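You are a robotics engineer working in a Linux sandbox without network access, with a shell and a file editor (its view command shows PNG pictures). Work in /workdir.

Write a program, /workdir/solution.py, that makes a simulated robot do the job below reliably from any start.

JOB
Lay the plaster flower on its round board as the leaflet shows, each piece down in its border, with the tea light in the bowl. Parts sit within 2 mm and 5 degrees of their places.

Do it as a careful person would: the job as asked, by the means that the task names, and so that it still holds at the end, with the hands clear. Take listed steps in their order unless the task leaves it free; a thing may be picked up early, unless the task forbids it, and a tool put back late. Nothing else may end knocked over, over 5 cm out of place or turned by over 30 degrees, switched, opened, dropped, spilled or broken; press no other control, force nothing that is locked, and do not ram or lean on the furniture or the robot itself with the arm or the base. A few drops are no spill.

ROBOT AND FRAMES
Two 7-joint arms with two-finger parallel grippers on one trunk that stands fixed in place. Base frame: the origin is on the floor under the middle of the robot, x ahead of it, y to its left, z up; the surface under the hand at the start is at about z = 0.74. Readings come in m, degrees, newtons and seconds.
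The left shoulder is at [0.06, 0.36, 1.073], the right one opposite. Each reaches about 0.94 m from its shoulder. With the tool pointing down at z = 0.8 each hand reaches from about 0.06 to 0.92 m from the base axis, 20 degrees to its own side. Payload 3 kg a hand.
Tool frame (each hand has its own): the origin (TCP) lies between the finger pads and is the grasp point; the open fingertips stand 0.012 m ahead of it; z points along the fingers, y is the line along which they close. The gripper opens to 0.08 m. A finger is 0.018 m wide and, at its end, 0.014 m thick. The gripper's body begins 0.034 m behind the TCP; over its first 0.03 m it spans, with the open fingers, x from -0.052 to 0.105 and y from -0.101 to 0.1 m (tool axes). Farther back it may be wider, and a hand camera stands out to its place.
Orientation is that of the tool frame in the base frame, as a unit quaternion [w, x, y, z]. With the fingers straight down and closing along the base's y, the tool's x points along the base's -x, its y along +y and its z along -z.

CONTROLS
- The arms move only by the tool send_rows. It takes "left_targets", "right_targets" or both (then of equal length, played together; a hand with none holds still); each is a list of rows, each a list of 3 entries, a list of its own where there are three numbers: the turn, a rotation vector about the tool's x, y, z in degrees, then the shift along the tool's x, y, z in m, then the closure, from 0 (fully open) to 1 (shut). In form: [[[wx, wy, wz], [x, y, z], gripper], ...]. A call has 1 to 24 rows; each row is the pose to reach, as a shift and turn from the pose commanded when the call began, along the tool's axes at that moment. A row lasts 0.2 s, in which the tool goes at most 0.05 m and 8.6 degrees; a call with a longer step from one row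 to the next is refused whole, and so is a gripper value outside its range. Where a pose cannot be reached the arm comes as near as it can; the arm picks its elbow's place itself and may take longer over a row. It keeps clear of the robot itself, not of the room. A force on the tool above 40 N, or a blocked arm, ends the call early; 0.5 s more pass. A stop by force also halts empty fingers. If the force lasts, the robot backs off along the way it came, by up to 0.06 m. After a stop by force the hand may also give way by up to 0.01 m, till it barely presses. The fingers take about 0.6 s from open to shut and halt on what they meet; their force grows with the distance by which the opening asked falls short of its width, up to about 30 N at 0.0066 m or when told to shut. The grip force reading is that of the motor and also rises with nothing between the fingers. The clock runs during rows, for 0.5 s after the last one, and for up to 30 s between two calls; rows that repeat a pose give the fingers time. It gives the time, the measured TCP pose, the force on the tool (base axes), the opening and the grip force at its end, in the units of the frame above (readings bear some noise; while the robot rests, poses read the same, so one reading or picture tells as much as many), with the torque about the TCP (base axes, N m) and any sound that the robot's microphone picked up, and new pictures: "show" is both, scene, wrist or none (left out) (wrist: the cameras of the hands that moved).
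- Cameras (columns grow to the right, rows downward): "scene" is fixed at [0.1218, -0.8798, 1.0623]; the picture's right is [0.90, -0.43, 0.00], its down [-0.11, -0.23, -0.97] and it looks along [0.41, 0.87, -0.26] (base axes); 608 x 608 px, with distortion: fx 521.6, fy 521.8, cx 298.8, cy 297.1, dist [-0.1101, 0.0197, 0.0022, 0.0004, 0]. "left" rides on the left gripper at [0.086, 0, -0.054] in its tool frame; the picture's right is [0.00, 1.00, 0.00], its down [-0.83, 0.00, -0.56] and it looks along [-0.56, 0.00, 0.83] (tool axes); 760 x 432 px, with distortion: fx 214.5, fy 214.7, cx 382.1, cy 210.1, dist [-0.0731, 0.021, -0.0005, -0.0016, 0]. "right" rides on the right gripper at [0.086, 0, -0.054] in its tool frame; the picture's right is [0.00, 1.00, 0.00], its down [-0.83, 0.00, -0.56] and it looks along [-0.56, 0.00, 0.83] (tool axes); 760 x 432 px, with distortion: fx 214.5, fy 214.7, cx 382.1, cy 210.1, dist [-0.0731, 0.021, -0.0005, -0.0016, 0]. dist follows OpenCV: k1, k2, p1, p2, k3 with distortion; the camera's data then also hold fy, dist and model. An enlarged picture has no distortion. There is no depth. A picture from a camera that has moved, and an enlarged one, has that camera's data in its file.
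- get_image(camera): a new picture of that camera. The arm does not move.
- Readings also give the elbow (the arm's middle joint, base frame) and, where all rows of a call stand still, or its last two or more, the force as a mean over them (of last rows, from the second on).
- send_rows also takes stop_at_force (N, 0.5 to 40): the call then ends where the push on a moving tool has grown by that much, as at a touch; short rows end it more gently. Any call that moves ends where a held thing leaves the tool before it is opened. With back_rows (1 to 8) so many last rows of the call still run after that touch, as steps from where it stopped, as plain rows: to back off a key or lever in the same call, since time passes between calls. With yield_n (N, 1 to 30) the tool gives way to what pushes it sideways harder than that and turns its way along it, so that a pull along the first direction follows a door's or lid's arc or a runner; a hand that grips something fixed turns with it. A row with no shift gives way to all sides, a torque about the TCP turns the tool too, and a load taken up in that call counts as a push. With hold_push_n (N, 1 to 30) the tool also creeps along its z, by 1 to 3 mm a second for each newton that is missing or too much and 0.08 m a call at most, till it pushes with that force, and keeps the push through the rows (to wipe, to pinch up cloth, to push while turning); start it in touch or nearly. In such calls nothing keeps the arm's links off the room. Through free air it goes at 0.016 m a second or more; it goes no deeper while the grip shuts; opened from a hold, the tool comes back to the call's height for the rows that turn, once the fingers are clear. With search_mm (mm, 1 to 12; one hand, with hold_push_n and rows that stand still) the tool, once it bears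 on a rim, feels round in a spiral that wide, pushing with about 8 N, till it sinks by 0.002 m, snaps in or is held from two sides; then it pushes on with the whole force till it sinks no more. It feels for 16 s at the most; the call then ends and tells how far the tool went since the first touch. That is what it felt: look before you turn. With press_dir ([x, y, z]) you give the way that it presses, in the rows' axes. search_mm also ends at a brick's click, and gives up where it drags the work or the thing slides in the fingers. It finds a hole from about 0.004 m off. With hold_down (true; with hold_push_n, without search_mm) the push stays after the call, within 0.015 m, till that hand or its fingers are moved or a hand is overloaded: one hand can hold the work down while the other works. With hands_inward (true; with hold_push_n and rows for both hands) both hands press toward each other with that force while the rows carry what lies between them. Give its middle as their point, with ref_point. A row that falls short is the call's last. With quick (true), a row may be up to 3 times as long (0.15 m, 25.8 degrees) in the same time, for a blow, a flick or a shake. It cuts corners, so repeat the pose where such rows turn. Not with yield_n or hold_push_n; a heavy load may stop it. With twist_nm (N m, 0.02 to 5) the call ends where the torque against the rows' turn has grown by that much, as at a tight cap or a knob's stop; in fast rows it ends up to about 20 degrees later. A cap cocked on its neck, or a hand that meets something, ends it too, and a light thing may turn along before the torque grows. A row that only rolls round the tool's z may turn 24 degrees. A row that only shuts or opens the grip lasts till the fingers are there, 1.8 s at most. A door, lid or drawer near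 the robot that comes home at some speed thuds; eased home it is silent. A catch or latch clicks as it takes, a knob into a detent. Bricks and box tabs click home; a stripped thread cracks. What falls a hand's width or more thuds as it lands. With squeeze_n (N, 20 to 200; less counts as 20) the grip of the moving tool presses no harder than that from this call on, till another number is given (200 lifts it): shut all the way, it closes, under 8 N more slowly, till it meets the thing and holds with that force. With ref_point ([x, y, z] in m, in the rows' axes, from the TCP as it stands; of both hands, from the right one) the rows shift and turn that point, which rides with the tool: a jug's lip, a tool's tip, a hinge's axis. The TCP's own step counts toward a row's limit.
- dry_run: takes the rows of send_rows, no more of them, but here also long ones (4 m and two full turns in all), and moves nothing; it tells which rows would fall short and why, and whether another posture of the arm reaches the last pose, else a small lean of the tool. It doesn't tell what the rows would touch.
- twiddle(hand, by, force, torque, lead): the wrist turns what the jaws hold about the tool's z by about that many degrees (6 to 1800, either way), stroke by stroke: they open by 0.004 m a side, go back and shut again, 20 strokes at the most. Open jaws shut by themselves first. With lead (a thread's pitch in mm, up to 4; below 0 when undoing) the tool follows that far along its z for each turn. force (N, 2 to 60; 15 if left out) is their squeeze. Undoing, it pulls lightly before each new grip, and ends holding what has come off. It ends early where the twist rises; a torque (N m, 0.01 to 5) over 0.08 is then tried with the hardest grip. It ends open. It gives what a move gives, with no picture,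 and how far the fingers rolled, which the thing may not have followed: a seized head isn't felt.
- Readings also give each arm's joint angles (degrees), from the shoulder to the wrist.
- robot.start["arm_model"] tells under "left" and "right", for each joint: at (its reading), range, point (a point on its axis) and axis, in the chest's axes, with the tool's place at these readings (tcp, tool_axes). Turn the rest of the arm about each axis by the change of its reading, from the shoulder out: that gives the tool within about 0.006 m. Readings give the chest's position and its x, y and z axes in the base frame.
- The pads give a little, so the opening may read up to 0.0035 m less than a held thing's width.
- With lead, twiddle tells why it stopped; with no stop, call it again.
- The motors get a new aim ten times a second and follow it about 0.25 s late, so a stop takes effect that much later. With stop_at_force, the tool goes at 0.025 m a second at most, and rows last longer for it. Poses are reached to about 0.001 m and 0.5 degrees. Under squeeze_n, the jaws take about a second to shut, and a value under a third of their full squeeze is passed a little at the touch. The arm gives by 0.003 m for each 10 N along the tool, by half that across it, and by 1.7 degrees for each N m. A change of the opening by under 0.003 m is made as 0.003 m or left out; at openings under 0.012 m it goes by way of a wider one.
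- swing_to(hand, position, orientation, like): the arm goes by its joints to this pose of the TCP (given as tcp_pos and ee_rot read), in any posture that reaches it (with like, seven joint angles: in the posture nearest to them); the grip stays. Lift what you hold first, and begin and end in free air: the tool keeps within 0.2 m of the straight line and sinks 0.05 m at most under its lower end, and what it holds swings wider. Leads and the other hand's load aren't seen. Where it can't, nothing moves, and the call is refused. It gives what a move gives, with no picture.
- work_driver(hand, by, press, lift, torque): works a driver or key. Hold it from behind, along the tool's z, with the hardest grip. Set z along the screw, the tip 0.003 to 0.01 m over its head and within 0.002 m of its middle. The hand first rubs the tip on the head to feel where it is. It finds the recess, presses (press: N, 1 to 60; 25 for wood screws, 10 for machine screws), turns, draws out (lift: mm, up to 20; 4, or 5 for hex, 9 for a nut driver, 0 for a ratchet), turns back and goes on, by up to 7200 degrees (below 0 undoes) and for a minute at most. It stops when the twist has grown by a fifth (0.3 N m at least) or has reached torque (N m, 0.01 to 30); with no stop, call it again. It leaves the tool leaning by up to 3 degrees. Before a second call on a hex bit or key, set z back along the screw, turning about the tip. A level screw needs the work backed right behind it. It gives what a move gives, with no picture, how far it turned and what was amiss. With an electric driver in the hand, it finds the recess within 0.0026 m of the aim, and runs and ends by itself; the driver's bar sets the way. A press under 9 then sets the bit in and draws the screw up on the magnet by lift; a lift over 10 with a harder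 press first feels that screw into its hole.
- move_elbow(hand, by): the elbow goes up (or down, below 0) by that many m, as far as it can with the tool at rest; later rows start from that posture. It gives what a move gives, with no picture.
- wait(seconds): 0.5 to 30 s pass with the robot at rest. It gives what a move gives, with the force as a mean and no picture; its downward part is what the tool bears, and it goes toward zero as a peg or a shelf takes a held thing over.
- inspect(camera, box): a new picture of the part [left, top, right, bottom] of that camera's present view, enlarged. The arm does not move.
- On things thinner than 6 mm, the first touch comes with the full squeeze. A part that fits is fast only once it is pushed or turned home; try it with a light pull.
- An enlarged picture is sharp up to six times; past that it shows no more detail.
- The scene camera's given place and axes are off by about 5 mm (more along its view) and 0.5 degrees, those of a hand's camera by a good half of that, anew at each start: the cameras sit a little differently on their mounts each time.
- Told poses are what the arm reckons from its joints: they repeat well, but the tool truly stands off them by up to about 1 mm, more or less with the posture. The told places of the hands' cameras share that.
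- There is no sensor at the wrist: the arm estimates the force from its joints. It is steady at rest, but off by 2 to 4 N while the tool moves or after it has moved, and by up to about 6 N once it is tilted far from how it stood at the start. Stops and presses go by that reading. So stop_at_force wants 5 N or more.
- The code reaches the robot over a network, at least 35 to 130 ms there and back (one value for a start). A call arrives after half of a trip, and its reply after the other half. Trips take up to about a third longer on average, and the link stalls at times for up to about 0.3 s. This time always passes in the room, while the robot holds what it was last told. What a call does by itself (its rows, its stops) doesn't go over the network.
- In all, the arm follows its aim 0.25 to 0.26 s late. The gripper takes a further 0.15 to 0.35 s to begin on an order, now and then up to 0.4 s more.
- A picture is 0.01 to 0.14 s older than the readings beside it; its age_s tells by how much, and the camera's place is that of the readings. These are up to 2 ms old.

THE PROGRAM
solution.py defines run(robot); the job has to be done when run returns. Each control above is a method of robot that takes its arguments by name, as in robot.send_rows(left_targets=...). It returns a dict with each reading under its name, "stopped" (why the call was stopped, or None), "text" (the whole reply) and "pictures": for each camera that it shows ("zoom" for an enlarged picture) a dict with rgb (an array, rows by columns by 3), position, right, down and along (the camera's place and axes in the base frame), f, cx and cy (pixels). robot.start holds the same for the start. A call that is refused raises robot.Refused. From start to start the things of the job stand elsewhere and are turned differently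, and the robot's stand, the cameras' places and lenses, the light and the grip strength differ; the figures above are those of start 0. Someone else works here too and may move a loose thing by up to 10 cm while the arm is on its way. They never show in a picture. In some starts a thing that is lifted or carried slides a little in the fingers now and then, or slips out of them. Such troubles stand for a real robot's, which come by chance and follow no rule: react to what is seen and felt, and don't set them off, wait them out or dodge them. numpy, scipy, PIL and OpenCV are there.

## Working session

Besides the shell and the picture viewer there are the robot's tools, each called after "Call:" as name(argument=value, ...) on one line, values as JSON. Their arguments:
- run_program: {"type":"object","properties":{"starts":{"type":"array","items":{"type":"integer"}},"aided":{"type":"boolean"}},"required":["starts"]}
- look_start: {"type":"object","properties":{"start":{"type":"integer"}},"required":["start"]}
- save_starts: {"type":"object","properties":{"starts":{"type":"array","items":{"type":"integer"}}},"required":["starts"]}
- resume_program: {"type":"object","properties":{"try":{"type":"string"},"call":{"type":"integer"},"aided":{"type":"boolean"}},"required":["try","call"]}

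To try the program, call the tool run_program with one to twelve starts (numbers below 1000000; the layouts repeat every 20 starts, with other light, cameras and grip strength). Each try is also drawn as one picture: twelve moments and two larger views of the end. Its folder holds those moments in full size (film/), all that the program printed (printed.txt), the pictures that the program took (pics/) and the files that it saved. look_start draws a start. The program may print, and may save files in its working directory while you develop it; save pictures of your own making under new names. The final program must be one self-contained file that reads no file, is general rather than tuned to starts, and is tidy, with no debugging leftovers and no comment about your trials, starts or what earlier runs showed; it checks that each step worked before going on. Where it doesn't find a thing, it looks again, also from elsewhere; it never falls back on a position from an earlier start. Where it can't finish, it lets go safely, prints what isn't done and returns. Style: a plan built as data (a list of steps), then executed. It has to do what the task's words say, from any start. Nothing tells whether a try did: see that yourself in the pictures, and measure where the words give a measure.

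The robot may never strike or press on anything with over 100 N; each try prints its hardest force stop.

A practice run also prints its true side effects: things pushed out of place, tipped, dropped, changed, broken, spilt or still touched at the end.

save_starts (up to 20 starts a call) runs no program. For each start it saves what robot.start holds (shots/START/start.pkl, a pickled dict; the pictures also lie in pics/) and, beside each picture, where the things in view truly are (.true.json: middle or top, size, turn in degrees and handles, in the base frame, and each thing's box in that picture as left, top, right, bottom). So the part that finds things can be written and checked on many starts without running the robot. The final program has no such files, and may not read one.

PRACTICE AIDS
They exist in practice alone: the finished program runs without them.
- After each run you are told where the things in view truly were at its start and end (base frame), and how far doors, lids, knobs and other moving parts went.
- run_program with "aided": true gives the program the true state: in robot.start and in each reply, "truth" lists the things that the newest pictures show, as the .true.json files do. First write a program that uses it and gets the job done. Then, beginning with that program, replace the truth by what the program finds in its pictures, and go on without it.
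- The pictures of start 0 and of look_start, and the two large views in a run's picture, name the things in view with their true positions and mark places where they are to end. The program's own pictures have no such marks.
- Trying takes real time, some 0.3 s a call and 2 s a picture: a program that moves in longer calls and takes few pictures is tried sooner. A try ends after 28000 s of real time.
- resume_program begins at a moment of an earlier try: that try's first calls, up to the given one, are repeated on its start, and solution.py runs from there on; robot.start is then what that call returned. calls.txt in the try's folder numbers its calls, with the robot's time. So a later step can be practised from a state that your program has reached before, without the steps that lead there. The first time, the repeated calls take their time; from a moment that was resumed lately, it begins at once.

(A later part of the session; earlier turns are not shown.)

```bash
cd /workdir; sed -n 400,760p src/d_job.py
```

```text
                return

    # -- choosing a move

    def seat(self, place, board):
        return board @ (self.laid.get(place.within, pose())) @ place.seat

    def moves(self, piece, targets, place=None):
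        """All ways to carry a piece to one of some poses, the easiest first."""
        found = []
        for arm, (cost, grip, width) in product(self.arms, grips(piece.kind.shape, place is not None)):
            cost += self.effort(arm, piece.pose @ grip, width, piece)
            if cost == np.inf:
                continue
            start = arm.polar(piece.pose @ grip)[3]
            for target in targets:
                total = (cost + self.effort(arm, target @ grip, width, piece)
                         + abs(arm.polar(target @ grip)[3] - start) / 120 + abs(start) / 400)
                if total < np.inf:
                    found.append(Move(total, arm, piece, grip, width, target, place))
        return sorted(found, key=lambda move: move.cost)

    def direct_moves(self, piece, place):
        seat = self.seat(place, self.board)
        turns = range(0, 360, piece.kind.shape.period or 45)
        return self.moves(piece, [levelled(seat @ pose(yaw=turn), seat[2, 3]) for turn in turns], place)

    def free_spots(self):
        """Bare spots on the table, those nearest to the front of the board first."""
        spots = grid(levelled(self.board, TABLE_Z), 0.42, 0.42, 0.03).reshape(-1, 3)
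        free = (self.off_known_table(spots) < 0.01) & (self.off_leaflet(spots) > 0.1)
        free &= np.linalg.norm(spots[:, :2] - self.board[:2, 3], axis=1) > BOARD_RADIUS + 0.055
        for piece in self.loose:
            free &= np.linalg.norm(spots[:, :2] - piece.pose[:2, 3], axis=1) > 0.08
        front = self.board[:2, 3] - [0.1, 0]
        return sorted(spots[free], key=lambda spot: np.linalg.norm(spot[:2] - front))

    def relay_moves(self, piece, place):
        """Moves to a spot on the table from which the piece can go on to its place."""
        found = []
        yaws = yaw_of(self.seat(place, self.board)) + np.array([0, 60, -60, 120, -120, 180])
        for spot, yaw in product(self.free_spots()[:16:2], yaws):
            target = pose(*spot, yaw)
            moves = list(varied(self.moves(piece, [target]), 1))
            onward = self.direct_moves(Piece(piece.kind, target), place) if moves else []
            for move in moves if onward else []:
                move.cost += onward[0].cost + 2 * apart(target, piece.pose)
                found.append(move)
            if len(found) >= 60:
                break
        return sorted(found, key=lambda move: move.cost)

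    def put_downs(self, arm, piece, grip, width, hand, spots):
        """Moves by which a hand that holds a piece at some pose gets it onto one of some spots."""
        roll = arm.polar(hand)[3]
        spots = sorted(spots, key=lambda spot: apart(pose(*spot), hand))[:30:3]
        for (cost, stance), spot, share in product(stances(piece.kind.shape, grip)[:3], spots, (1, 0.5, 0)):
            down = pose(*spot, arm.yaw_for(pose(*spot), share * roll)) @ stance
            cost += self.effort(arm, down, width, piece) + 5 * apart(down, hand) - 0.1 * share
            if cost < np.inf:
                yield Move(cost, arm, piece, grip, width, down @ inverse(grip))

    def righting_moves(self, piece):
        """Moves that get a piece, however it lies, onto the bare table and as near to flat as may be."""
        shape, spots, takes, found = piece.kind.shape, self.free_spots(), [], []
        for (cost, grip, width), arm in product(any_grips(shape, piece.pose), self.arms):
            cost += self.effort(arm, piece.pose @ grip, width, piece)
            if cost < np.inf:
                takes.append(Move(cost, arm, piece, grip, width, None))
        takes.sort(key=lambda take: take.cost + stances(shape, take.grip)[0][0])
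        for take in varied(takes, 4):
            for move in self.put_downs(take.arm, piece, take.grip, take.width, piece.pose @ take.grip, spots):
                move.cost += take.cost
                found.append(move)
        return sorted(found, key=lambda move: move.cost)

    def feasible(self, move):
        arm, grip = move.arm, move.grip
        over_piece, over_target = move.over(move.piece.pose), move.over(move.target)
        there = self.route(arm, arm.hand, over_piece)
        back = self.route(arm, over_piece, over_target)
        if there is None or back is None:
            return False
        self.make_room_for(arm)
        return arm.can_follow(there + [move.piece.pose @ grip, over_piece] + back + [move.target @ grip])

    def candidates(self, pieces, places):
        """Moves in the order of preference. Pieces and places are paired so that all of them are easy."""
        if not pieces[0].askew:
            options = [[self.direct_moves(piece, place) for place in places] for piece in pieces]
            costs = np.array([[moves[0].cost if moves else 20 for moves in row] for row in options])
            pairs = sorted(zip(*linear_sum_assignment(costs)), key=lambda pair: costs[pair])
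            for row, column in pairs:
                yield from varied(options[row][column], 3)
            for row, column in pairs:
                yield from varied(self.relay_moves(pieces[row], places[column]), 4)
        for piece in pieces:
            yield from varied(self.righting_moves(piece), 12)

    def choose(self, pieces, places):
        """The next move. A piece that lies askew or on the board comes before the others."""
        pieces = ([piece for piece in pieces if piece.askew]
                  or [piece for piece in pieces if apart(piece.pose, self.board) < BOARD_RADIUS + 0.02]
                  or pieces)
        for move in filter(self.feasible, self.candidates(pieces, places)):
            return move
        for piece in pieces:
            self.forget(piece.pose, 0.01)
        raise Trouble(f"no hand can get at the {pieces[0].kind.name}")

    # -- handling a piece

    def forget(self, spot, reach):
        """Counts the loose pieces about a spot as missing, so that they are sought anew."""
        self.loose = [piece for piece in self.loose if apart(piece.pose, spot) > reach]
        self.last_seen = spot

    def see_again(self, arm, piece):
        """Measures a flat piece anew from just above it."""
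        found = self.see_flat(arm, piece.kind, piece.pose, 0.012)
        if found is None:
            self.forget(piece.pose, 0.12)
            raise Trouble(f"the {piece.kind.name} isn't where it was")
        change, piece.pose = inverse(piece.pose) @ found, found
        if np.linalg.norm(change[:3, 3]) > 0.008 or np.linalg.norm(turn_of(change)) > 8:
            raise Trouble(f"the {piece.kind.name} lies otherwise than it did")

    def see_wick(self, arm, piece):
        """Makes sure that the tea light under a hand stands the right way up."""
        top = piece.pose @ pose(z=CANDLE.height)
        if not shows_wick(arm.look_at(top, 0.02), top):
            piece.pose, piece.askew = CANDLE.turned_over(piece.pose), True
            raise Trouble("the tea light stands upside down")

    def take(self, move):
        arm, piece = move.arm, move.piece
        gaps = FINGER_GAP * (1 if self.cramped(piece.pose @ move.grip, move.width, piece) else 2)
        arm.closure = float(max(0, 1 - (move.width + gaps) / FULL_OPENING))
        self.travel(arm, move.over(piece.pose))
        if arm.wound_up():
            self.park(arm)
            self.travel(arm, move.over(piece.pose))
        if not piece.askew:
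            self.see_again(arm, piece)
            arm.move(raised(piece.pose @ move.grip, 0.016), pace=0.015)
            if piece.kind is TEA_LIGHT:
                self.see_wick(arm, piece)
        if arm.lower(piece.pose @ move.grip, 0.003) > 0.002:
            self.forget(piece.pose, 0.17)
            raise Trouble(f"the fingers met something beside the {piece.kind.name}")
        self.loose.remove(piece)
        self.holding = move
        arm.shut_on(piece.kind.shape)
        if not (arm.holds() if move.place is None else -0.005 < arm.opening - move.width < 0.003):
            self.release()
            raise Trouble(f"the fingers didn't close on the {piece.kind.name} as they should")
        arm.move(move.over(piece.pose), pace=0.012)

    def release(self):
        move, self.holding = self.holding, None
        self.last_seen = move.arm.hand
        move.arm.open_to(max(move.width, move.arm.opening) + 1.5 * FINGER_GAP)

    def see_held(self, higher):
        """Measures how the piece sits in the fingers, taking it to be so much higher than it looks."""
        move, arm = self.holding, self.holding.arm
        found, view = arm.look_for(move.piece.kind, arm.hand @ inverse(move.grip), 0.008)
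        if found is None or not arm.holds():
            raise Trouble(f"the {move.piece.kind.name} doesn't show between the fingers")
        move.grip = inverse(view.slid(found, move.piece.kind.shape, higher)) @ arm.hand

    def insert(self, move):
        """Brings the held piece over its seat, by what the hand's camera sees of both, and down.

        The camera is least sure of the piece's distance, so that is varied after repeated misses.
        """
        arm, shape = move.arm, move.piece.kind.shape
        spin = pose(yaw=yaw_of(inverse(self.seat(move.place, self.board)) @ move.target))
        entry = shape.sinks + ENTRY_GAP
        doubts = [0, 0, 0.0012, -0.0012, 0.0024]
        sighting = self.need_board(arm)
        for _ in range(16):
            self.see_held(doubts[0])
            move.target = self.seat(move.place, sighting[0]) @ spin
            goal = move.target @ move.grip
            off = inverse(move.target) @ arm.hand @ inverse(move.grip)
            if self.effort(arm, goal, move.width, slack=0.004) == np.inf or tilt_of(goal) > 28:
                raise Trouble(f"the {move.piece.kind.name} can't go in as it is held")
            if np.linalg.norm(off[:2, 3]) > 0.006 or abs(yaw_of(off)) > 8:
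                self.rise(arm)
                self.travel(arm, move.over(move.target), 0.03)
            elif off[2, 3] > entry + 0.003 or np.linalg.norm(off[:2, 3]) > 0.001 or abs(yaw_of(off)) > 1.5:
                arm.move(raised(goal, entry), pace=0.008)
            else:
                arm.move(raised(goal, shape.sinks + 0.002), pace=0.008)
                if arm.lower(goal, 0.0012) < 0.002:
                    return
                print(f"the {move.piece.kind.name} met its border; aiming anew")
                arm.move(raised(goal, entry), pace=0.008)
                doubts.pop(0)
                if not doubts:
                    break
            sighting = self.see_board(arm) or sighting
        raise Trouble(f"the {move.piece.kind.name} won't go in")

    def set_down(self):
        """Lowers the held piece until it touches, and lets it go."""
        move, arm = self.holding, self.holding.arm
        underside = move.piece.kind.shape.lowest(arm.hand @ inverse(move.grip))
        arm.lower(raised(arm.hand, TABLE_Z - 0.001 - underside), 0.004)
        self.release()
        self.rise(arm, arm.hand[2, 3] + 0.05)

    def carry_aside(self):
        """Carries the held piece over the handiest bare spot of the table."""
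        held, arm = self.holding, self.holding.arm
        moves = self.put_downs(arm, held.piece, held.grip, held.width, arm.hand, self.free_spots())
        move = min(moves, key=lambda move: move.cost, default=None)
        if move is None:
            raise Trouble(f"there is no bare spot for the {held.piece.kind.name}")
        self.rise(arm, move.over(move.target)[2, 3])
        self.travel(arm, move.over(move.target), 0.03)

    def sits(self, arm, place, board):
        """The pose of the piece that shows at a place, or None, and whether it is down in it."""
        shape, seat = place.kind.shape, self.seat(place, board)
        found, view = arm.look_for(place.kind, seat, 0.006, least=0.6)
        if found is None:
            return None, False
        found = view.slid(found, shape, max(0, seat[2, 3] - found[2, 3]))
        off = inverse(seat) @ found
        turn = abs(wrap(yaw_of(off), shape.period)) if shape.period else 0
        return found, (np.linalg.norm(off[:2, 3]) < 0.0018 and abs(off[2, 3]) < 0.002
                       and tilt_of(off) < 3.5 and turn < 4.5)

    def check(self, arm, place):
        """Looks whether the piece just let go is down in its place, and notes it."""
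        board = self.need_board(arm)[0]
        found, seated = self.sits(arm, place, board)
        if not seated:
            self.rise(arm, CARRY_Z + 0.07)
            raise Trouble(f"the {place.kind.name} isn't down in its place")
        self.laid[place] = levelled(inverse(board) @ found, self.seat(place, pose())[2, 3])

    def lay_one(self, places):
        """Makes one move toward filling the open ones among some places."""
        places = [place for place in places if place not in self.laid]
        kind = places[0].kind
        self.find_pieces([kind])
        self.ease_arms()
        pieces = [piece for piece in self.loose if piece.kind is kind]
        if not pieces:
            raise Trouble(f"no {kind.name} is to be seen")
        move = self.choose(pieces, places)
        self.take(move)
        self.travel(move.arm, move.over(move.target), 0.03)
        if move.place is None:
            self.set_down()
            return
        self.insert(move)
        self.release()
        self.rise(move.arm, move.arm.hand[2, 3] + 0.03)
        self.check(move.arm, move.place)

    def review(self):
        """Looks over the whole flower; a place that looks right from no viewpoint is open again."""
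        doubtful = list(self.laid)
        for arm in self.viewpoints(self.board):
            sighting = self.see_board(arm)
            if sighting:
                doubtful = [place for place in doubtful if not self.sits(arm, place, sighting[0])[1]]
            if not doubtful:
                return
        for place in doubtful:
            print(f"a {place.kind.name} is out of its place")
            del self.laid[place]
        self.last_seen = self.board

    def recover(self):
        """Gets both hands empty, up and into an easy posture again."""
        if self.holding:
            arm = self.holding.arm
            arm.shut_on(self.holding.piece.kind.shape)
            if arm.holds():
                try:
                    self.carry_aside()
                except Trouble as trouble:
                    print(f"putting it down here: {trouble}")
                self.set_down()
            else:
                self.release()
            self.rise(arm, CARRY_Z + 0.07)
        self.ease_arms()
        for arm in self.arms:
            self.rise(arm)

    def withdraw(self):
        for arm in self.arms:
            self.park(arm)

    # -- carrying out the plan

    def steps(self):
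        """The whole job as data. The second round of laying mends what the review finds."""
        laying = [Step(name, partial(self.lay_one, places), TRIES_PER_PIECE * len(places) + 4,
                       partial(self.filled, places)) for name, places in PLAN]
        return [
            Step("find the board", self.find_board, 2),
            Step("find the leaflet", self.find_leaflet, 2),
            *[Step(f"calibrate the {arm.name} camera", partial(self.calibrate, arm), 3) for arm in self.arms],
            Step("find the pieces", partial(self.find_pieces, KINDS), 2),
            *laying,
            Step("look over the flower", self.review, 2),
            *laying,
            Step("take the hands clear", self.withdraw, 3),
        ]

    def filled(self, places):
        return all(place in self.laid for place in places)

    def carry_out(self, step):
        """Repeats a step's action until it has had its effect; returns whether it has."""
        if step.done and step.done():
            return True
        troubles = Counter()
        for _ in range(step.tries):
            try:
                self.recover()
                step.action()
            except Trouble as trouble:
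                print(f"trouble: {trouble}")
                troubles[str(trouble)] += 1
                if troubles[str(trouble)] == MOST_REPEATS:
                    break
                continue
            if step.done is None or step.done():
                print(f"done: {step.name}")
                return True
        return False


def run(robot):
    job = Job(robot)
    *work, withdrawal = job.steps()
    failed = next((step for step in work if not job.carry_out(step)), None)
    undone = [name for name, places in PLAN if not job.filled(places)]
    if failed and failed.name not in undone:
        undone.insert(0, failed.name)
    if not job.carry_out(withdrawal):
        undone.append(withdrawal.name)
    print("not done: " + "; ".join(undone) if undone else "the flower is laid")
```

```bash
cd /workdir; cat src/b_vision.py
```

```text
# ---------------------------------------------------------------- pictures

def lens_pixels(lens, points):
    """Where points, given in a camera's frame, show in its picture."""
    depth = np.maximum(points[..., 2], 1e-3)
    x, y = np.clip(points[..., 0] / depth, -9, 9), np.clip(points[..., 1] / depth, -9, 9)
    k1, k2, p1, p2, k3 = lens.get("dist", np.zeros(5))
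    r2 = x * x + y * y
    gain = 1 + r2 * (k1 + r2 * (k2 + r2 * k3))
    u = lens["f"] * (x * gain + 2 * p1 * x * y + p2 * (r2 + 2 * x * x))
    v = lens.get("fy", lens["f"]) * (y * gain + p1 * (r2 + 2 * y * y) + 2 * p2 * x * y)
    return np.stack([u + lens["cx"], v + lens["cy"]], axis=-1)


def grid(frame, half_x, half_y, step):
    """Points on a frame's x-y plane, as an image with x along the rows and y down the columns."""
    count_x, count_y = round(half_x / step), round(half_y / step)
    x, y = np.meshgrid(np.arange(-count_x, count_x + 1), np.arange(-count_y, count_y + 1))
    return apply(frame, at_height(np.stack([x, y], axis=-1) * step, 0))


class View:
    """A picture together with its camera's pose."""

    def __init__(self, picture, camera):
        self.lens = picture
        self.rgb = picture["rgb"].astype(np.float32) / 255
        self.camera = camera

    def colours(self, points):
        """The colours at an image-shaped array of points; black where the picture ends."""
        pixels = lens_pixels(self.lens, apply(inverse(self.camera), points)) - 0.5
        pixels = np.clip(pixels, -9, 9999).astype(np.float32)
        return cv2.remap(self.rgb, pixels[..., 0], pixels[..., 1], cv2.INTER_LINEAR)

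    def rays(self, points):
        """The sight lines to points, as unit vectors in the camera's frame."""
        local = apply(inverse(self.camera), points)
        return local / np.linalg.norm(local, axis=-1, keepdims=True)

    def distance(self, frame):
        return np.linalg.norm(frame[:3, 3] - self.camera[:3, 3])

    def slid(self, piece, shape, by):
        """A piece's pose, moved along the sight line to its top until it has risen by so much."""
        sight = apply(piece, np.array([0, 0, shape.height])) - self.camera[:3, 3]
        return pose(*sight * by / sight[2]) @ piece


def hit_plane(camera, rays, frame):
    """Where a camera's sight lines meet a frame's x-y plane, in that frame."""
    relative = inverse(frame) @ camera
    directions = rays @ relative[:3, :3].T
    return relative[:2, 3] - directions[:, :2] * (relative[2, 3] / directions[:, 2:])


def coloured(rgb, kind):
    """The mask of all that has the colour of a kind."""
    hue, saturation, value = cv2.split(cv2.cvtColor(rgb, cv2.COLOR_RGB2HSV))
    lit = value > 0.03
    usual = np.median(value[lit]) if lit.any() else 1.0
    if kind.hues is None:
        return (saturation < kind.saturation) & (value > min(1.55 * usual, 0.9))
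    floor = 1.25 * usual if kind.hues[0] > 300 or kind.hues[0] < 60 else 0.4 * usual
    return ((hue > kind.hues[0]) & (hue < kind.hues[1]) & (saturation > kind.saturation)
            & (value > min(floor, 0.5)))


# ---------------------------------------------------------------- finding the board

def find_dots(view, board, white):
    """The white or coloured dots that show whole near where they should, and the sight lines to them."""
    dots, radius, reach = (WHITE_DOTS, 0.0018, 0.0045) if white else (COLOUR_DOTS, 0.007, 0.0092)
    offsets = grid(pose(), reach, reach, radius / 6).reshape(-1, 3)
    spread = np.linalg.norm(offsets, axis=1)
    offsets, spread = offsets[spread <= reach], spread[spread <= reach]
    rim = spread > 0.88 * reach
    middles = dots.copy()
    for _ in range(4):
        rgb = view.colours(apply(board, middles[:, None] + offsets))
        ground = np.median(rgb[:, rim], axis=1)
        rise = rgb - ground[:, None]
        contrast = rise.min(2) if white else np.linalg.norm(rise, axis=2)
        peak = np.percentile(contrast, 100 - 25 * (radius / reach) ** 2, axis=1)
        weight = np.clip((contrast / (peak[:, None] + 1e-6) - 0.5) * 3 + 0.5, 0, 1)
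        shift = weight @ offsets / (weight.sum(1)[:, None] + 1e-6)
        middles += shift
    size = np.sqrt(weight.mean(1)) * reach / radius
    inertia = np.sqrt(2 * weight @ spread ** 2 / (weight.sum(1) + 1e-6)) / radius
    good = ((peak > 0.15) & (abs(size - 1.03) < 0.25) & (inertia < 1.15 * size)
            & (weight[:, rim].max(1) < 0.3) & (np.linalg.norm(shift, axis=1) < 0.1 * radius)
            & (ground[:, 0] > ground[:, 1]) & (rgb.max(2).min(1) > 0.01))
    return dots[good], view.rays(apply(board, middles[good]))


def ray_misfit(camera, board, dots, rays):
    local = apply(inverse(camera) @ board, dots)
    return (local / np.linalg.norm(local, axis=1, keepdims=True) - rays).ravel()


def fit_board(view, guess):
    """The board's pose as this view has it, its dots and their sight lines; None if it's not there."""
    board = guess
    for _ in range(2):
        found = [find_dots(view, board, white) for white in (True, False)]
        dots, rays = (np.concatenate(part) for part in zip(*found))
        if len(dots) < 7:
            return None

        def moved(x):
            return guess @ twist(x[:3] / 1000, x[3:])

        def misfit(x):
            prior = x / [10, 10, 3, 0.4, 0.4, 5]
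            return np.r_[ray_misfit(view.camera, moved(x), dots, rays) / 0.0005, prior]

        board = moved(least_squares(misfit, np.zeros(6), loss="cauchy").x)
    close = np.linalg.norm(ray_misfit(view.camera, board, dots, rays).reshape(-1, 3), axis=1) < 0.002
    if close.sum() < max(7, 0.7 * len(dots)) or np.ptp(dots[close], axis=0).max() < 0.1:
        return None
    return board, dots[close], rays[close]


def spot_board(view, around, reach):
    """The middle of the dark red disc, roughly; None if there is none."""
    step = 0.004
    points = grid(around, reach, reach, step)
    rgb = view.colours(points)
    red = (rgb[..., 0] > 1.1 * rgb[..., 2]) & (rgb[..., 0] > 1.15 * rgb[..., 1])
    blue = rgb[..., 2] > 1.03 * rgb[..., 0]
    radii = np.linalg.norm(grid(pose(), 0.18, 0.18, step), axis=-1)
    face, surround = radii < BOARD_RADIUS, (radii > BOARD_RADIUS + 0.008) & (radii < 0.18)
    share = [cv2.filter2D(mask.astype(np.float32), -1, area / area.sum(),
                          borderType=cv2.BORDER_CONSTANT)
             for mask, area in ((red, face), (blue, face), (blue, surround))]
    score = share[0] - share[1] + share[2]
    best = np.unravel_index(score.argmax(), score.shape)
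    return pose(*points[best]) if share[0][best] > 0.4 and score[best] > 0.8 else None


def search_board(view, rough):
    """Like fit_board, but from a rough middle, with nothing known of the board's turn."""
    step = 0.0008
    points = grid(rough, 0.18, 0.18, step)
    white = cv2.morphologyEx(view.colours(points).min(2), cv2.MORPH_TOPHAT, disc(0.004 / step))
    white = cv2.GaussianBlur(np.clip(white, 0, 0.3), (0, 0), 0.001 / step)
    centre, radius = white.shape[0] // 2, round(0.148 / step)
    best = (-1.0,)
    for phase in np.arange(0, 7.5, 0.5):
        comb = np.zeros((2 * radius + 1,) * 2, np.float32)
        for x, y, _ in np.round(apply(pose(yaw=phase), WHITE_DOTS) / step).astype(int):
            comb[radius + y, radius + x] = 1
        _, score, _, (x, y) = cv2.minMaxLoc(cv2.matchTemplate(white, comb, cv2.TM_CCORR))
        best = max(best, (score, phase, (x + radius - centre) * step, (y + radius - centre) * step))
    _, phase, x, y = best
    middle = apply(rough, np.array([x, y, 0]))
    masks = {kind: coloured(view.colours(points), kind) for kind in {p.kind for p in DOTTED}}

    def colour_match(board):
        """How well the dots, or the pieces that lie on them, have the colours of the plan."""
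        total = 0
        for place in DOTTED:
            shape, seat = place.kind.shape, board @ place.seat
            shares = []
            for probe in (at_height(circle(0.004, 8), 0), at_height(0.85 * shape.outline, shape.height)):
                spots = hit_plane(view.camera, view.rays(apply(seat, probe)), rough) / step
                x, y = np.clip(np.round(spots).astype(int) + centre, 0, 2 * centre).T
                shares.append(masks[place.kind][y, x].mean())
            total += sum(shares)
        return total

    turns = [pose(*middle, yaw_of(rough) + phase + turn) for turn in np.arange(0, 120, 7.5)]
    guess = max(turns, key=colour_match)
    return fit_board(view, guess) if colour_match(guess) > 5 else None


def find_leaflet(views, board):
    """The middle of the leaflet's lower edge, with x pointing behind it; None if it isn't seen.

    That edge is the only one of its length that all views put at the same spot on the table.
    """
    step = 0.003
    on_edge = abs(np.arange(-85, 86) * step) < LEAFLET_WIDTH / 2
    weights = np.where(on_edge, 1, -1)[:, None] / on_edge.sum()
    best = (0.3, None)
    for yaw in range(-40, 41):
        points = grid(pose(*board[:2, 3], TABLE_Z, yaw) @ pose(x=0.27), 0.18, 0.6, step)
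        edges, seen = 0, 0
        for view in views:
            red = view.colours(points)[..., 0]
            before, behind = np.roll(red, 1, axis=1), np.roll(red, -1, axis=1)
            shows = (np.roll(red, 2, axis=1) > 0.02) & (np.roll(red, -2, axis=1) > 0.02)
            edges = edges + shows * np.clip((behind / (before + 1e-3) - 1.08) / 0.3, 0, 1)
            seen = seen + shows
        agreed = (edges / np.maximum(seen, 1)) ** 2
        score = cv2.filter2D(agreed, -1, weights, borderType=cv2.BORDER_CONSTANT)[:, 3:-3]
        row, column = np.unravel_index(score.argmax(), score.shape)
        if score[row, column] > best[0]:
            best = (score[row, column], pose(*points[row, column + 3], yaw))
    return best[1]


# ---------------------------------------------------------------- finding pieces

def spot_pieces(view, kind, known):
    """The rough poses of patches that have a kind's colour and size, bar pieces at known poses."""
    step, shape = 0.0015, kind.shape
    plane = pose(0.55, 0, TABLE_Z + 0.8 * shape.height)
    points = grid(plane, 0.5, 0.85, step)
    mask = coloured(view.colours(points), kind).astype(np.uint8)
    if kind.hues is not None:
        mask = cv2.morphologyEx(mask, cv2.MORPH_CLOSE, disc(0.003 / step))
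        for contour in cv2.findContours(mask, cv2.RETR_LIST, cv2.CHAIN_APPROX_SIMPLE)[0]:
            if cv2.contourArea(contour) * step ** 2 < (0.0016 if kind is LAMP_BOWL else 0.0007):
                cv2.drawContours(mask, [contour], 0, 1, cv2.FILLED)
    for at in known:
        cells = hit_plane(view.camera, view.rays(shape.corners(at)), plane) / step
        cells += np.array(mask.shape)[::-1] // 2
        cv2.fillConvexPoly(mask, cv2.convexHull(np.round(cells).astype(np.int32)), 0)
    mask = cv2.morphologyEx(mask, cv2.MORPH_OPEN, disc(0.008 / step))
    area = cv2.contourArea((shape.outline / step).astype(np.float32))
    _, _, sizes, middles = cv2.connectedComponentsWithStats(mask)
    return [pose(*points[round(y), round(x), :2], TABLE_Z)
            for size, (x, y) in zip(sizes[1:, cv2.CC_STAT_AREA], middles[1:]) if 0.3 < size / area < 5]


def spot_tubs(view):
    """The near ends of pink patches too large for a petal: there the plaster tub stands."""
    step = 0.004
    points = grid(pose(0.7, 0, TABLE_Z), 0.8, 1.1, step)
    mask = cv2.morphologyEx(coloured(view.colours(points), PINK_PETAL).astype(np.uint8),
                            cv2.MORPH_CLOSE, disc(0.012 / step))
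    count, labels, sizes, _ = cv2.connectedComponentsWithStats(mask)
    patches = [points[labels == label] for label in range(1, count)
               if sizes[label, cv2.CC_STAT_AREA] * step ** 2 > 0.006]
    return [pose(*patch[np.linalg.norm(patch - view.camera[:3, 3], axis=1).argmin()])
            for patch in patches]


def mark_samples(shape):
    """Points along a shape's mark, with its normal and its width at each."""
    ends = np.roll(shape.mark, -1, axis=0)
    widths = np.broadcast_to(shape.mark_width, len(ends))
    samples = []
    for start, end, normal, width in zip(shape.mark, ends, edge_normals(shape.mark), widths):
        count = int(np.linalg.norm(end - start) / 0.0011)
        for share in (np.arange(count) + 1) / (count + 1):
            samples.append([*(start + share * (end - start)), *normal, width])
    samples = np.array(samples)
    return samples[:, :2], samples[:, 2:4], samples[:, 4]


def match_mark(view, kind, top, reach):
    """The pose in the plane of top, within reach of it, at which the kind's mark shows best."""
    step, shape = 0.0005, kind.shape
    rgb = view.colours(grid(top, reach + 0.032, reach + 0.032, step))
    signal = rgb @ np.float32(kind.contrast)
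    if kind.hues is not None:
        near = cv2.dilate(coloured(rgb, kind).astype(np.uint8), disc(0.0025 / step))
        signal = np.minimum(cv2.morphologyEx(signal, cv2.MORPH_TOPHAT, disc(0.0022 / step)), 0.3) * near
    signal = cv2.GaussianBlur(signal, (0, 0), 0.0005 / step)
    points, normals, widths = mark_samples(shape)
    flank = normals * (widths[:, None] / 2 + 0.002)
    taps = [(points, 1), (points + flank, -0.5), (points - flank, -0.5)]
    if kind.hues is None:
        taps = [(points - flank, 1), (points + flank, -1)]
    radius = round(0.032 / step)
    best = (-np.inf,)
    for yaw in range(0, shape.period or 1, 6):
        comb = np.zeros((2 * radius + 1,) * 2, np.float32)
        for spots, weight in taps:
            x, y = (np.round(spots @ pose(yaw=yaw)[:2, :2].T / step).astype(int) + radius).T
            np.add.at(comb, (y, x), weight)
        scores = cv2.matchTemplate(signal, comb, cv2.TM_CCORR)
        _, score, _, spot = cv2.minMaxLoc(scores)
        best = max(best, (score, yaw, *((np.array(spot) - len(scores) // 2) * step)))
    _, yaw, x, y = best
    return top @ pose(x, y, 0, wrap(yaw, shape.period or 360))


def trace_line(signal, widths, across, blur, reach):
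    """Where a bright line lies in each profile, and how strong its weaker edge is."""
    step = across[1] - across[0]
    slope = gaussian_filter1d(signal, blur / step, axis=1, order=1) * blur / step
    rows, middles = np.arange(len(signal)), np.flatnonzero(abs(across) <= reach)
    half = np.round(widths / 2 / step).astype(int)
    fall = np.maximum(-slope[rows[:, None], middles + half[:, None]], 0)
    rise = np.maximum(slope[rows[:, None], middles - half[:, None]], 0)
    best = (fall * rise).argmax(1)
    edges = [edge_middle(-side * slope, middles[best] + side * half, across, 2 * blur) for side in (1, -1)]
    return np.mean(edges, axis=0), np.minimum(fall, rise)[rows, best]


def trace_rim(rgb, widths, across, blur, reach):
    """Where the outer edge of a shiny rim lies in each profile of colours, and how strong it is."""
    step = across[1] - across[0]
    slope = gaussian_filter1d(rgb, blur / step, axis=1, order=1) * blur / step
    fall = np.sqrt((np.minimum(slope, 0) ** 2).mean(2))
    peak = (fall >= np.roll(fall, 1, axis=1)) & (fall >= np.roll(fall, -1, axis=1)) & (abs(across) <= reach)
    outer = fall / (fall + 0.02)
    inner = np.roll(outer, round(widths[0] / step), axis=1)
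    best = ((outer + 0.5 * inner) * peak).argmax(1)
    return edge_middle(fall, best, across, 1.5 * blur), 1.6 * fall[np.arange(len(rgb)), best]


def edge_middle(steepness, cells, across, span):
    """The middle of the steep stretch about a given cell of each profile."""
    count = round(span / (across[1] - across[0]))
    window = np.clip(cells[:, None] + np.arange(-count, count + 1), 0, len(across) - 1)
    steep = np.take_along_axis(steepness, window, axis=1)
    weight = np.maximum(steep - 0.5 * steep.max(1, keepdims=True), 1e-9)
    return (weight * across[window]).sum(1) / weight.sum(1)


def trace_mark(view, kind, top, samples, reach):
    """How far outward of each sample the mark shows, and whether it is distinct there."""
    points, normals, widths = samples
    across = np.arange(-reach - 0.003, reach + 0.003, 0.00005)
    rgb = view.colours(apply(top, at_height(points[:, None] + across[:, None] * normals[:, None], 0)))
    blur = 0.6 * view.distance(top) / view.lens["f"]
    if kind is TEA_LIGHT:
        offsets, strength = trace_rim(rgb, widths, across, max(blur, 0.00012), reach)
    else:
        offsets, strength = trace_line(rgb @ kind.contrast, widths, across, max(blur, 0.0002), reach)
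    return offsets, (strength > 0.02) & (rgb.max(2)[:, abs(across) <= reach].min(1) > 0.01)


def shows_wick(view, top):
    """Whether a close view has a wick in the middle of the tea light's upper face."""
    step = 0.0002
    grey = view.colours(grid(top, 0.008, 0.008, step)).mean(2)
    fine, coarse = (cv2.GaussianBlur(grey, (0, 0), blur / step) for blur in (0.0003, 0.0012))
    middle = np.linalg.norm(grid(pose(), 0.008, 0.008, step), axis=-1) < 0.004
    return abs(fine - coarse)[middle].max() > 0.02


def fit_piece(view, kind, guess, reach, least, covered=None):
    """The pose of a piece that lies within reach of a guess; None if none shows.

    Of its mark, less the points that the given test calls covered, the given share has to be seen.
    """
    shape = kind.shape
    start = top = match_mark(view, kind, guess @ pose(z=shape.height), reach)
    samples = mark_samples(shape)
    if covered:
        free = ~covered(apply(top, at_height(samples[0], 0)))
        samples = [part[free] for part in samples]
    points, normals, _ = samples
    grain = max(0.00006, 0.3 * view.distance(top) / view.lens["f"])
    x = np.zeros(6)

    def moved(x):
        return start @ twist(x[:3] / 1000, x[3:])

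    for search in (0.003, 0.002, 0.001, 0.0007):
        offsets, distinct = trace_mark(view, kind, top, samples, search)
        if distinct.mean() < 0.6 * least:
            return None
        rays = view.rays(apply(top, at_height(points + offsets[:, None] * normals, 0)))

        def gaps(x):
            return ((hit_plane(view.camera, rays, moved(x)) - points) * normals).sum(1)

        def misfit(x):
            return np.r_[gaps(x)[distinct] / grain, x / [20, 20, 10, 10, 10, 20 if shape.period else 0.1]]

        x = least_squares(misfit, x, loss="cauchy", f_scale=search / 0.0005).x
        top = moved(x)
    if (distinct & (abs(gaps(x)) < 0.0002 + 2 * grain)).mean() < least:
        return None
    return top @ pose(z=-shape.height)


# ---------------------------------------------------------------- finding a piece that lies askew

def pale(rgb):
    """The mask of what is creamy, or paler than the table or the board, in light or in shade."""
    hue, saturation, value = cv2.split(cv2.cvtColor(rgb, cv2.COLOR_RGB2HSV))
    most = np.where((hue > 15) & (hue < 100), 0.25, min(0.6 * np.median(saturation), 0.2))
    return (saturation < most) & (value > 0.15)


def tinted(rgb, kind):
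    """Like coloured, but with the shaded parts that share the tint of the lit ones."""
    lit = coloured(rgb, kind)
    if not lit.any():
        return lit
    hue, saturation, _ = cv2.split(cv2.cvtColor(rgb, cv2.COLOR_RGB2HSV))
    return lit | ((abs(hue - np.median(hue[lit])) < 10) & (saturation > 0.8 * np.median(saturation[lit])))


class Outlook:
    """A view as votes, from -1 to 1 a pixel, on whether an unknown piece of a kind shows there."""

    def __init__(self, view, kind, spot, known):
        self.kind, self.lens, self.to_camera = kind, view.lens, inverse(view.camera)
        self.eye = view.camera[:3, 3]
        self.scale = view.distance(spot) / view.lens["f"] / 0.0008
        rgb = cv2.resize(view.rgb, None, fx=self.scale, fy=self.scale, interpolation=cv2.INTER_AREA)
        if kind.hues is None:
            self.votes = np.where(pale(rgb), 1.0, -1)
        else:
            self.votes = np.where(tinted(rgb, kind), 1.0, np.where(pale(rgb), 0, -1))
        for piece in known:
            hidden = self.cover(piece.kind.shape.corners(piece.pose)) > 0
            unsure = piece.kind is kind or kind.hues is None
            self.votes[hidden] = 0 if unsure else np.maximum(self.votes[hidden], -0.2)

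    def sixteenths(self, points):
        pixels = lens_pixels(self.lens, apply(self.to_camera, points)) * self.scale - 0.5
        return np.round(16 * np.clip(pixels, -999, 999)).astype(np.int32)

    def cover(self, points):
        """The mask of the convex body that some points span."""
        hull = cv2.convexHull(self.sixteenths(points))
        return cv2.fillConvexPoly(np.zeros_like(self.votes), hull, 1, shift=4)

    def patch(self, at):
        """The mask of where a piece at some pose shows its kind's colour.

        The tea light is pale in its wax, and where its cup mirrors what is higher than the table.
        """
        shape = self.kind.shape
        corners = shape.corners(at)
        if self.kind.hues is not None:
            return self.cover(corners)
        bottom, top = np.split(self.sixteenths(corners), 2)
        walls = np.stack([bottom, np.roll(bottom, -1, axis=0), np.roll(top, -1, axis=0), top], axis=1)
        normals = np.r_[at_height(edge_normals(shape.outline), 0), [[0, 0, -1], [0, 0, 1]]] @ at[:3, :3].T
        sight = corners.mean(0) - self.eye
        facing = -normals @ sight
        bright = sight[2] + 2 * facing * normals[:, 2] > 0
        bright[-1] = True
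        faces = list(compress([*walls, bottom, top], bright & (facing > 0)))
        return cv2.fillPoly(np.zeros_like(self.votes), faces, 1, shift=4)


def fit_outlines(outlooks, shape, spot):
    """The pose near a spot at which a shape best fills the patches of all views; None if none does."""
    def placed(x):
        at = pose(*spot[:2, 3] + x[:2], yaw=x[3]) @ twist(turn=(0, x[4], 0)) @ twist(turn=(x[5], 0, 0))
        at = at @ pose(z=-shape.height / 2)
        return raised(at, TABLE_Z + x[2] - shape.lowest(at))

    def misfit(x):
        at = placed(x)
        return -sum(np.vdot(outlook.patch(at), outlook.votes) for outlook in outlooks)

    bounds = [(-0.035, 0.035), (-0.035, 0.035), (0, 0.035), (-200, 200), (-90, 90), (-100, 100)]
    best = min((differential_evolution(misfit, bounds, popsize=10, tol=0.003, polish=False, seed=seed)
                for seed in range(3)), key=lambda result: result.fun)
    found = placed(best.x)
    within, around = [], []
    for outlook in outlooks:
        cover = outlook.cover(shape.corners(found))
        if not cover.any():
            return None
        within.extend(outlook.votes[outlook.patch(found) > 0])
        around.extend(outlook.votes[cv2.dilate(cover, disc(8)) > cover])
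    return found if np.mean(within) > 0.45 and np.mean(np.greater(around, 0)) < 0.25 else None


def fit_askew(views, kind, spot, known):
    """The pose of a piece near a spot, however it lies; None if there is none.

    A coloured piece's outlines leave open which face is the top. That is the one which shows the
    mark; if neither does, it is the one that the views have less before them.
    """
    shape = kind.shape
    found = fit_outlines([Outlook(view, kind, spot, known) for view in views], shape, spot)
    if found is None or kind is TEA_LIGHT:
        return found
    faces = [(-view.rays(at[:3, 3]) @ view.camera[:3, :3].T @ at[:3, 2], view, at)
             for view in views for at in (found, shape.turned_over(found))]
    faces.sort(key=lambda face: -face[0])
    for facing, view, at in faces:
        marked = fit_piece(view, kind, at, 0.005, 0.5) if facing > 0.25 else None
        if marked is not None and np.linalg.norm(marked[:3, 3] - at[:3, 3]) < 0.008:
            return marked
    return shape.turned_over(faces[0][2])
```

```bash
cd /workdir; ./build.sh final; wc -l solution.py; awk 'length>110' solution.py | wc -l; tail -5 solution.py; cat src/z_dev.py; cat my/mk.sh; cat my/exp3.py
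```

```text
1693 solution.py
1
    if failed and failed.name not in undone:
        undone.insert(0, failed.name)
    if not job.carry_out(withdrawal):
        undone.append(withdrawal.name)
    print("not done: " + "; ".join(undone) if undone else "the flower is laid")

# ================= development harness =================
import pickle as _pickle, time as _time, traceback as _tb
np.set_printoptions(precision=2, suppress=True, linewidth=200)
def _d(T): return 'None' if T is None else f"{T[:3,3]*1000} yaw {yaw_of(T):.2f} tilt {tilt_of(T):.2f}"
_LOG = []; _N = [0, 0.0]
import builtins as _b
_F = open('dev.txt', 'w')
def _p(*a): _b.print(*a, file=_F, flush=True)
def print(*a):
    _p(*a)
    if not str(a[0]).startswith('done'): _b.print(f'#{_N[0]}', *a)
class _Spy:
    def __init__(s, robot): s._r = robot; s.start = robot.start; s.Refused = robot.Refused
    def __getattr__(s, name):
        def call(**kw):
            _N[0] += 1
            try: r = getattr(s._r, name)(**kw)
            except s._r.Refused as e:
                _p('   REFUSED', name, e); raise
            _N[1] = r.get('time', _N[1])
            e = {k: v for k, v in r.items() if k not in ('pictures', 'truth')}
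            e['pictures'] = {c: {**{k: v for k, v in p.items() if k != 'rgb'}, 'jpg': cv2.imencode('.jpg', p['rgb'][..., ::-1], [1, 97, cv2.IMWRITE_JPEG_SAMPLING_FACTOR, cv2.IMWRITE_JPEG_SAMPLING_FACTOR_444])[1]} for c, p in r.get('pictures', {}).items()}
            _LOG.append((_N[0], name, kw, e))
            if name == 'dry_run' and ('short' in r['text'] or _N[0] < 60): _p(f'   #{_N[0]} dry:', r['text'][:230])
            if r.get('stopped'): _p(f'   #{_N[0]} t={_N[1]} STOPPED', r['stopped'])
            for k in r:
                if 'sound' in k or 'heard' in k or 'short' in k and name != 'dry_run': _p(f'   #{_N[0]}', k, r[k])
            return r
        return call
def _wrap(cls, name, say):
    f = getattr(cls, name)
    def g(self, *a, **k):
        out = f(self, *a, **k); _p(f'   #{_N[0]} t={_N[1]} {name}:', say(self, out, *a, **k)); return out
    setattr(cls, name, g)
def _last(arm, key):
    for _, n, kw, e in reversed(_LOG):
        if arm.name + key in e: return e[arm.name + key]
_fp = fit_piece
def fit_piece(view, kind, guess, reach, least, covered=None):
    if covered is None:
        out = _fp(view, kind, guess, reach, least); _p("      mark", _d(guess), "->", _d(out)); return out
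    out = _fp(view, kind, guess, reach, least, covered); _LOG.append((_N[0], 'fit_piece', dict(camera=view.camera, kind=kind.name, guess=guess, reach=reach, least=least, hand=covered.__self__.hand, opening=covered.__self__.opening), dict(out=out))); return out
_mean = np.mean
_fo = fit_outlines
def fit_outlines(*a):
    def m(x, **k):
        r = _mean(x, **k)
        if len(x) > 300: _p('      share', round(float(r), 2))
        return r
    np.mean = m
    try: return _fo(*a)
    finally: np.mean = _mean
_fa = fit_askew
def fit_askew(views, kind, spot, known):
    out = _fa(views, kind, spot, known); _p(f'   #{_N[0]} ASKEW', kind.name, len(views), 'spot', spot[:2,3]*1000, _d(out))
    _LOG.append((_N[0], 'fit_askew', dict(cams=[v.camera for v in views], ks=[v.k for v in views], kind=kind.name, spot=spot, known=[(p.kind.name, p.pose) for p in known]), dict(out=out))); return out
_vi = View.__init__
def _vinit(s, *a): _vi(s, *a); s.k = _N[0]
View.__init__ = _vinit
_fb = fit_board
def fit_board(view, guess):
    out = _fb(view, guess); _LOG.append((_N[0], 'fit_board', dict(camera=view.camera, guess=guess), dict(out=out))); return out
_wrap(Job, 'see_board', lambda s, o, arm: f"{_d(o[0])} n={len(o[1])}" if o else 'None')
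_wrap(Job, 'find_leaflet', lambda s, o: _d(s.leaflet))
_wrap(Job, 'scan', lambda s, o, arm: f"{arm.name} {len(s.loose)} loose, tubs {np.array(s.tubs).round(2).tolist()}")
_wrap(Arm, 'look_for', lambda s, o, kind, *a, **k: f"{kind.name} {_d(o[0])}")
_wrap(Arm, 'calibrate', lambda s, o, *a: f"{s.name} mount {s.mount[:3,3]*1000} board {_d(o)}")
_wrap(Arm, 'lower', lambda s, o, *a: f"left {o*1000:.2f} mm force {_last(s,'_ft_force')} joints {_last(s,'_joint angles')}")
_wrap(Arm, 'open_to', lambda s, o, w: f"{w*1000:.1f} -> {s.opening*1000:.1f} force {_last(s,'_gripper_force')}")
_wrap(Job, 'choose', lambda s, m, *a: f"{m.arm.name} {m.piece.kind.name} cost {m.cost:.2f} {'direct' if m.place else 'RELAY'} from {_d(m.piece.pose)} to {_d(m.target)} w {m.width*1000:.1f} hand {_d(m.piece.pose@m.grip)} -> {_d(m.target@m.grip)}")
_wrap(Arm, 'unwind', lambda s, o: f'{s.name} {s.joints} {_d(s.hand)}')
_wrap(Arm, 'shut_on', lambda s, o, w: f"-> {s.opening*1000:.1f} force {_last(s,'_gripper_force')}")
_wrap(Job, 'see_held', lambda s, o, h: f"grip {s.holding.grip[:3,3]*1000} {turn_of(pose(yaw=-yaw_of(s.holding.grip))@s.holding.grip)[:2]} yaw {yaw_of(s.holding.grip):.2f}" + (f" off {_d(inverse(s.holding.target)@s.holding.arm.hand@inverse(s.holding.grip))}"))
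def _chk(s, o, arm, place, board):
    return 'CHECK ' + place.kind.name + f' {o[1]} ' + ('None' if o[0] is None else _d(inverse(s.seat(place, board)) @ o[0]))
_wrap(Job, 'sits', _chk)
_run = run
def run(robot):
    try: _run(_Spy(robot))
    finally: _pickle.dump((_LOG, {k: v for k, v in robot.start.items() if k != 'truth'}), open('log.pkl', 'wb')); _p('cpu', _time.process_time())
_sw = shows_wick
def shows_wick(view, top):
    g = view.colours(grid(top, 0.008, 0.008, 0.0002)).mean(2); d = abs(cv2.GaussianBlur(g,(0,0),1.5)-cv2.GaussianBlur(g,(0,0),6))
    _p('      WICK', round(float(d[np.linalg.norm(grid(pose(),0.008,0.008,0.0002),axis=-1)<0.004].max()),4), 'level', round(float(np.median(g)),2)); return _sw(view, top)
#!/bin/bash
cd /workdir; ./build.sh && cat my/exp3.py >> solution.py && echo "SEED, P_DROP, P_TIP, P_FLIP, P_FLIP_TEA = $1" >> solution.py && python3 -m py_compile solution.py && rm -rf __pycache__ && echo built

_rng = np.random.default_rng(0); _travel = Job.travel; _n = Counter(); _lay = Job.lay_one
_init = Job.__init__
def _ini(self, robot):
    global _rng
    _init(self, robot); _rng = np.random.default_rng(int(abs(self.arms[0].lens['f']) * 1000) + SEED)
Job.__init__ = _ini
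def _dropping(self, arm, goal, pace=0.04):
    h = self.holding
    if h and h.place and arm.holds() and apart(arm.hand, goal) > 0.1 and apart(goal, self.board) < 0.15 and _n[h.piece.kind, 'd'] < 1 and _rng.random() < P_DROP:
        _n[h.piece.kind, 'd'] += 1
        way = arm.between(arm.hand, goal, np.linspace(0, 1, 40))
        way = [w for w in way if apart(w, self.board) < 0.16 and apart(w, goal) > 0.015]
        if way:
            _travel(self, arm, way[_rng.integers(len(way))], pace)
            print(f'DROP {h.piece.kind.name} at r={apart(arm.hand, self.board)*1000:.0f}')
            arm.open_to(arm.opening + 0.012)
            raise Trouble('forced drop')
    _travel(self, arm, goal, pace)
Job.travel = _dropping
def _tip(job, piece, want):
    global stances
    keep = stances
    stances = lambda shape, grip: sorted([(abs(tilt_of(h @ inverse(grip)) - want) / 3, h) for c, h in keep(shape, grip)], key=lambda s: s[0])
    piece.askew = True; job.ease_arms()
    try: move = next(filter(job.feasible, varied(job.righting_moves(piece), 12)), None)
    finally: stances = keep
    print(f'TIP {piece.kind.name} to', move and round(tilt_of(move.target)))
    piece.askew = move is not None
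    if move: job.take(move); job.travel(move.arm, move.over(move.target), 0.03); job.set_down()
def _laying(self, places):
    kind = places[0].kind
    if not _n[kind, 't']:
        _n[kind, 't'] = 1
        pieces = [p for p in self.loose if p.kind is kind]
        if pieces and _rng.random() < P_TIP:
            _tip(self, pieces[0], 90)
            if _rng.random() < (P_FLIP if kind is not TEA_LIGHT else P_FLIP_TEA):
                self.find_pieces([kind])
                for p in [p for p in self.loose if p.askew]: _tip(self, p, 180)
    _lay(self, places)
Job.lay_one = _laying
```

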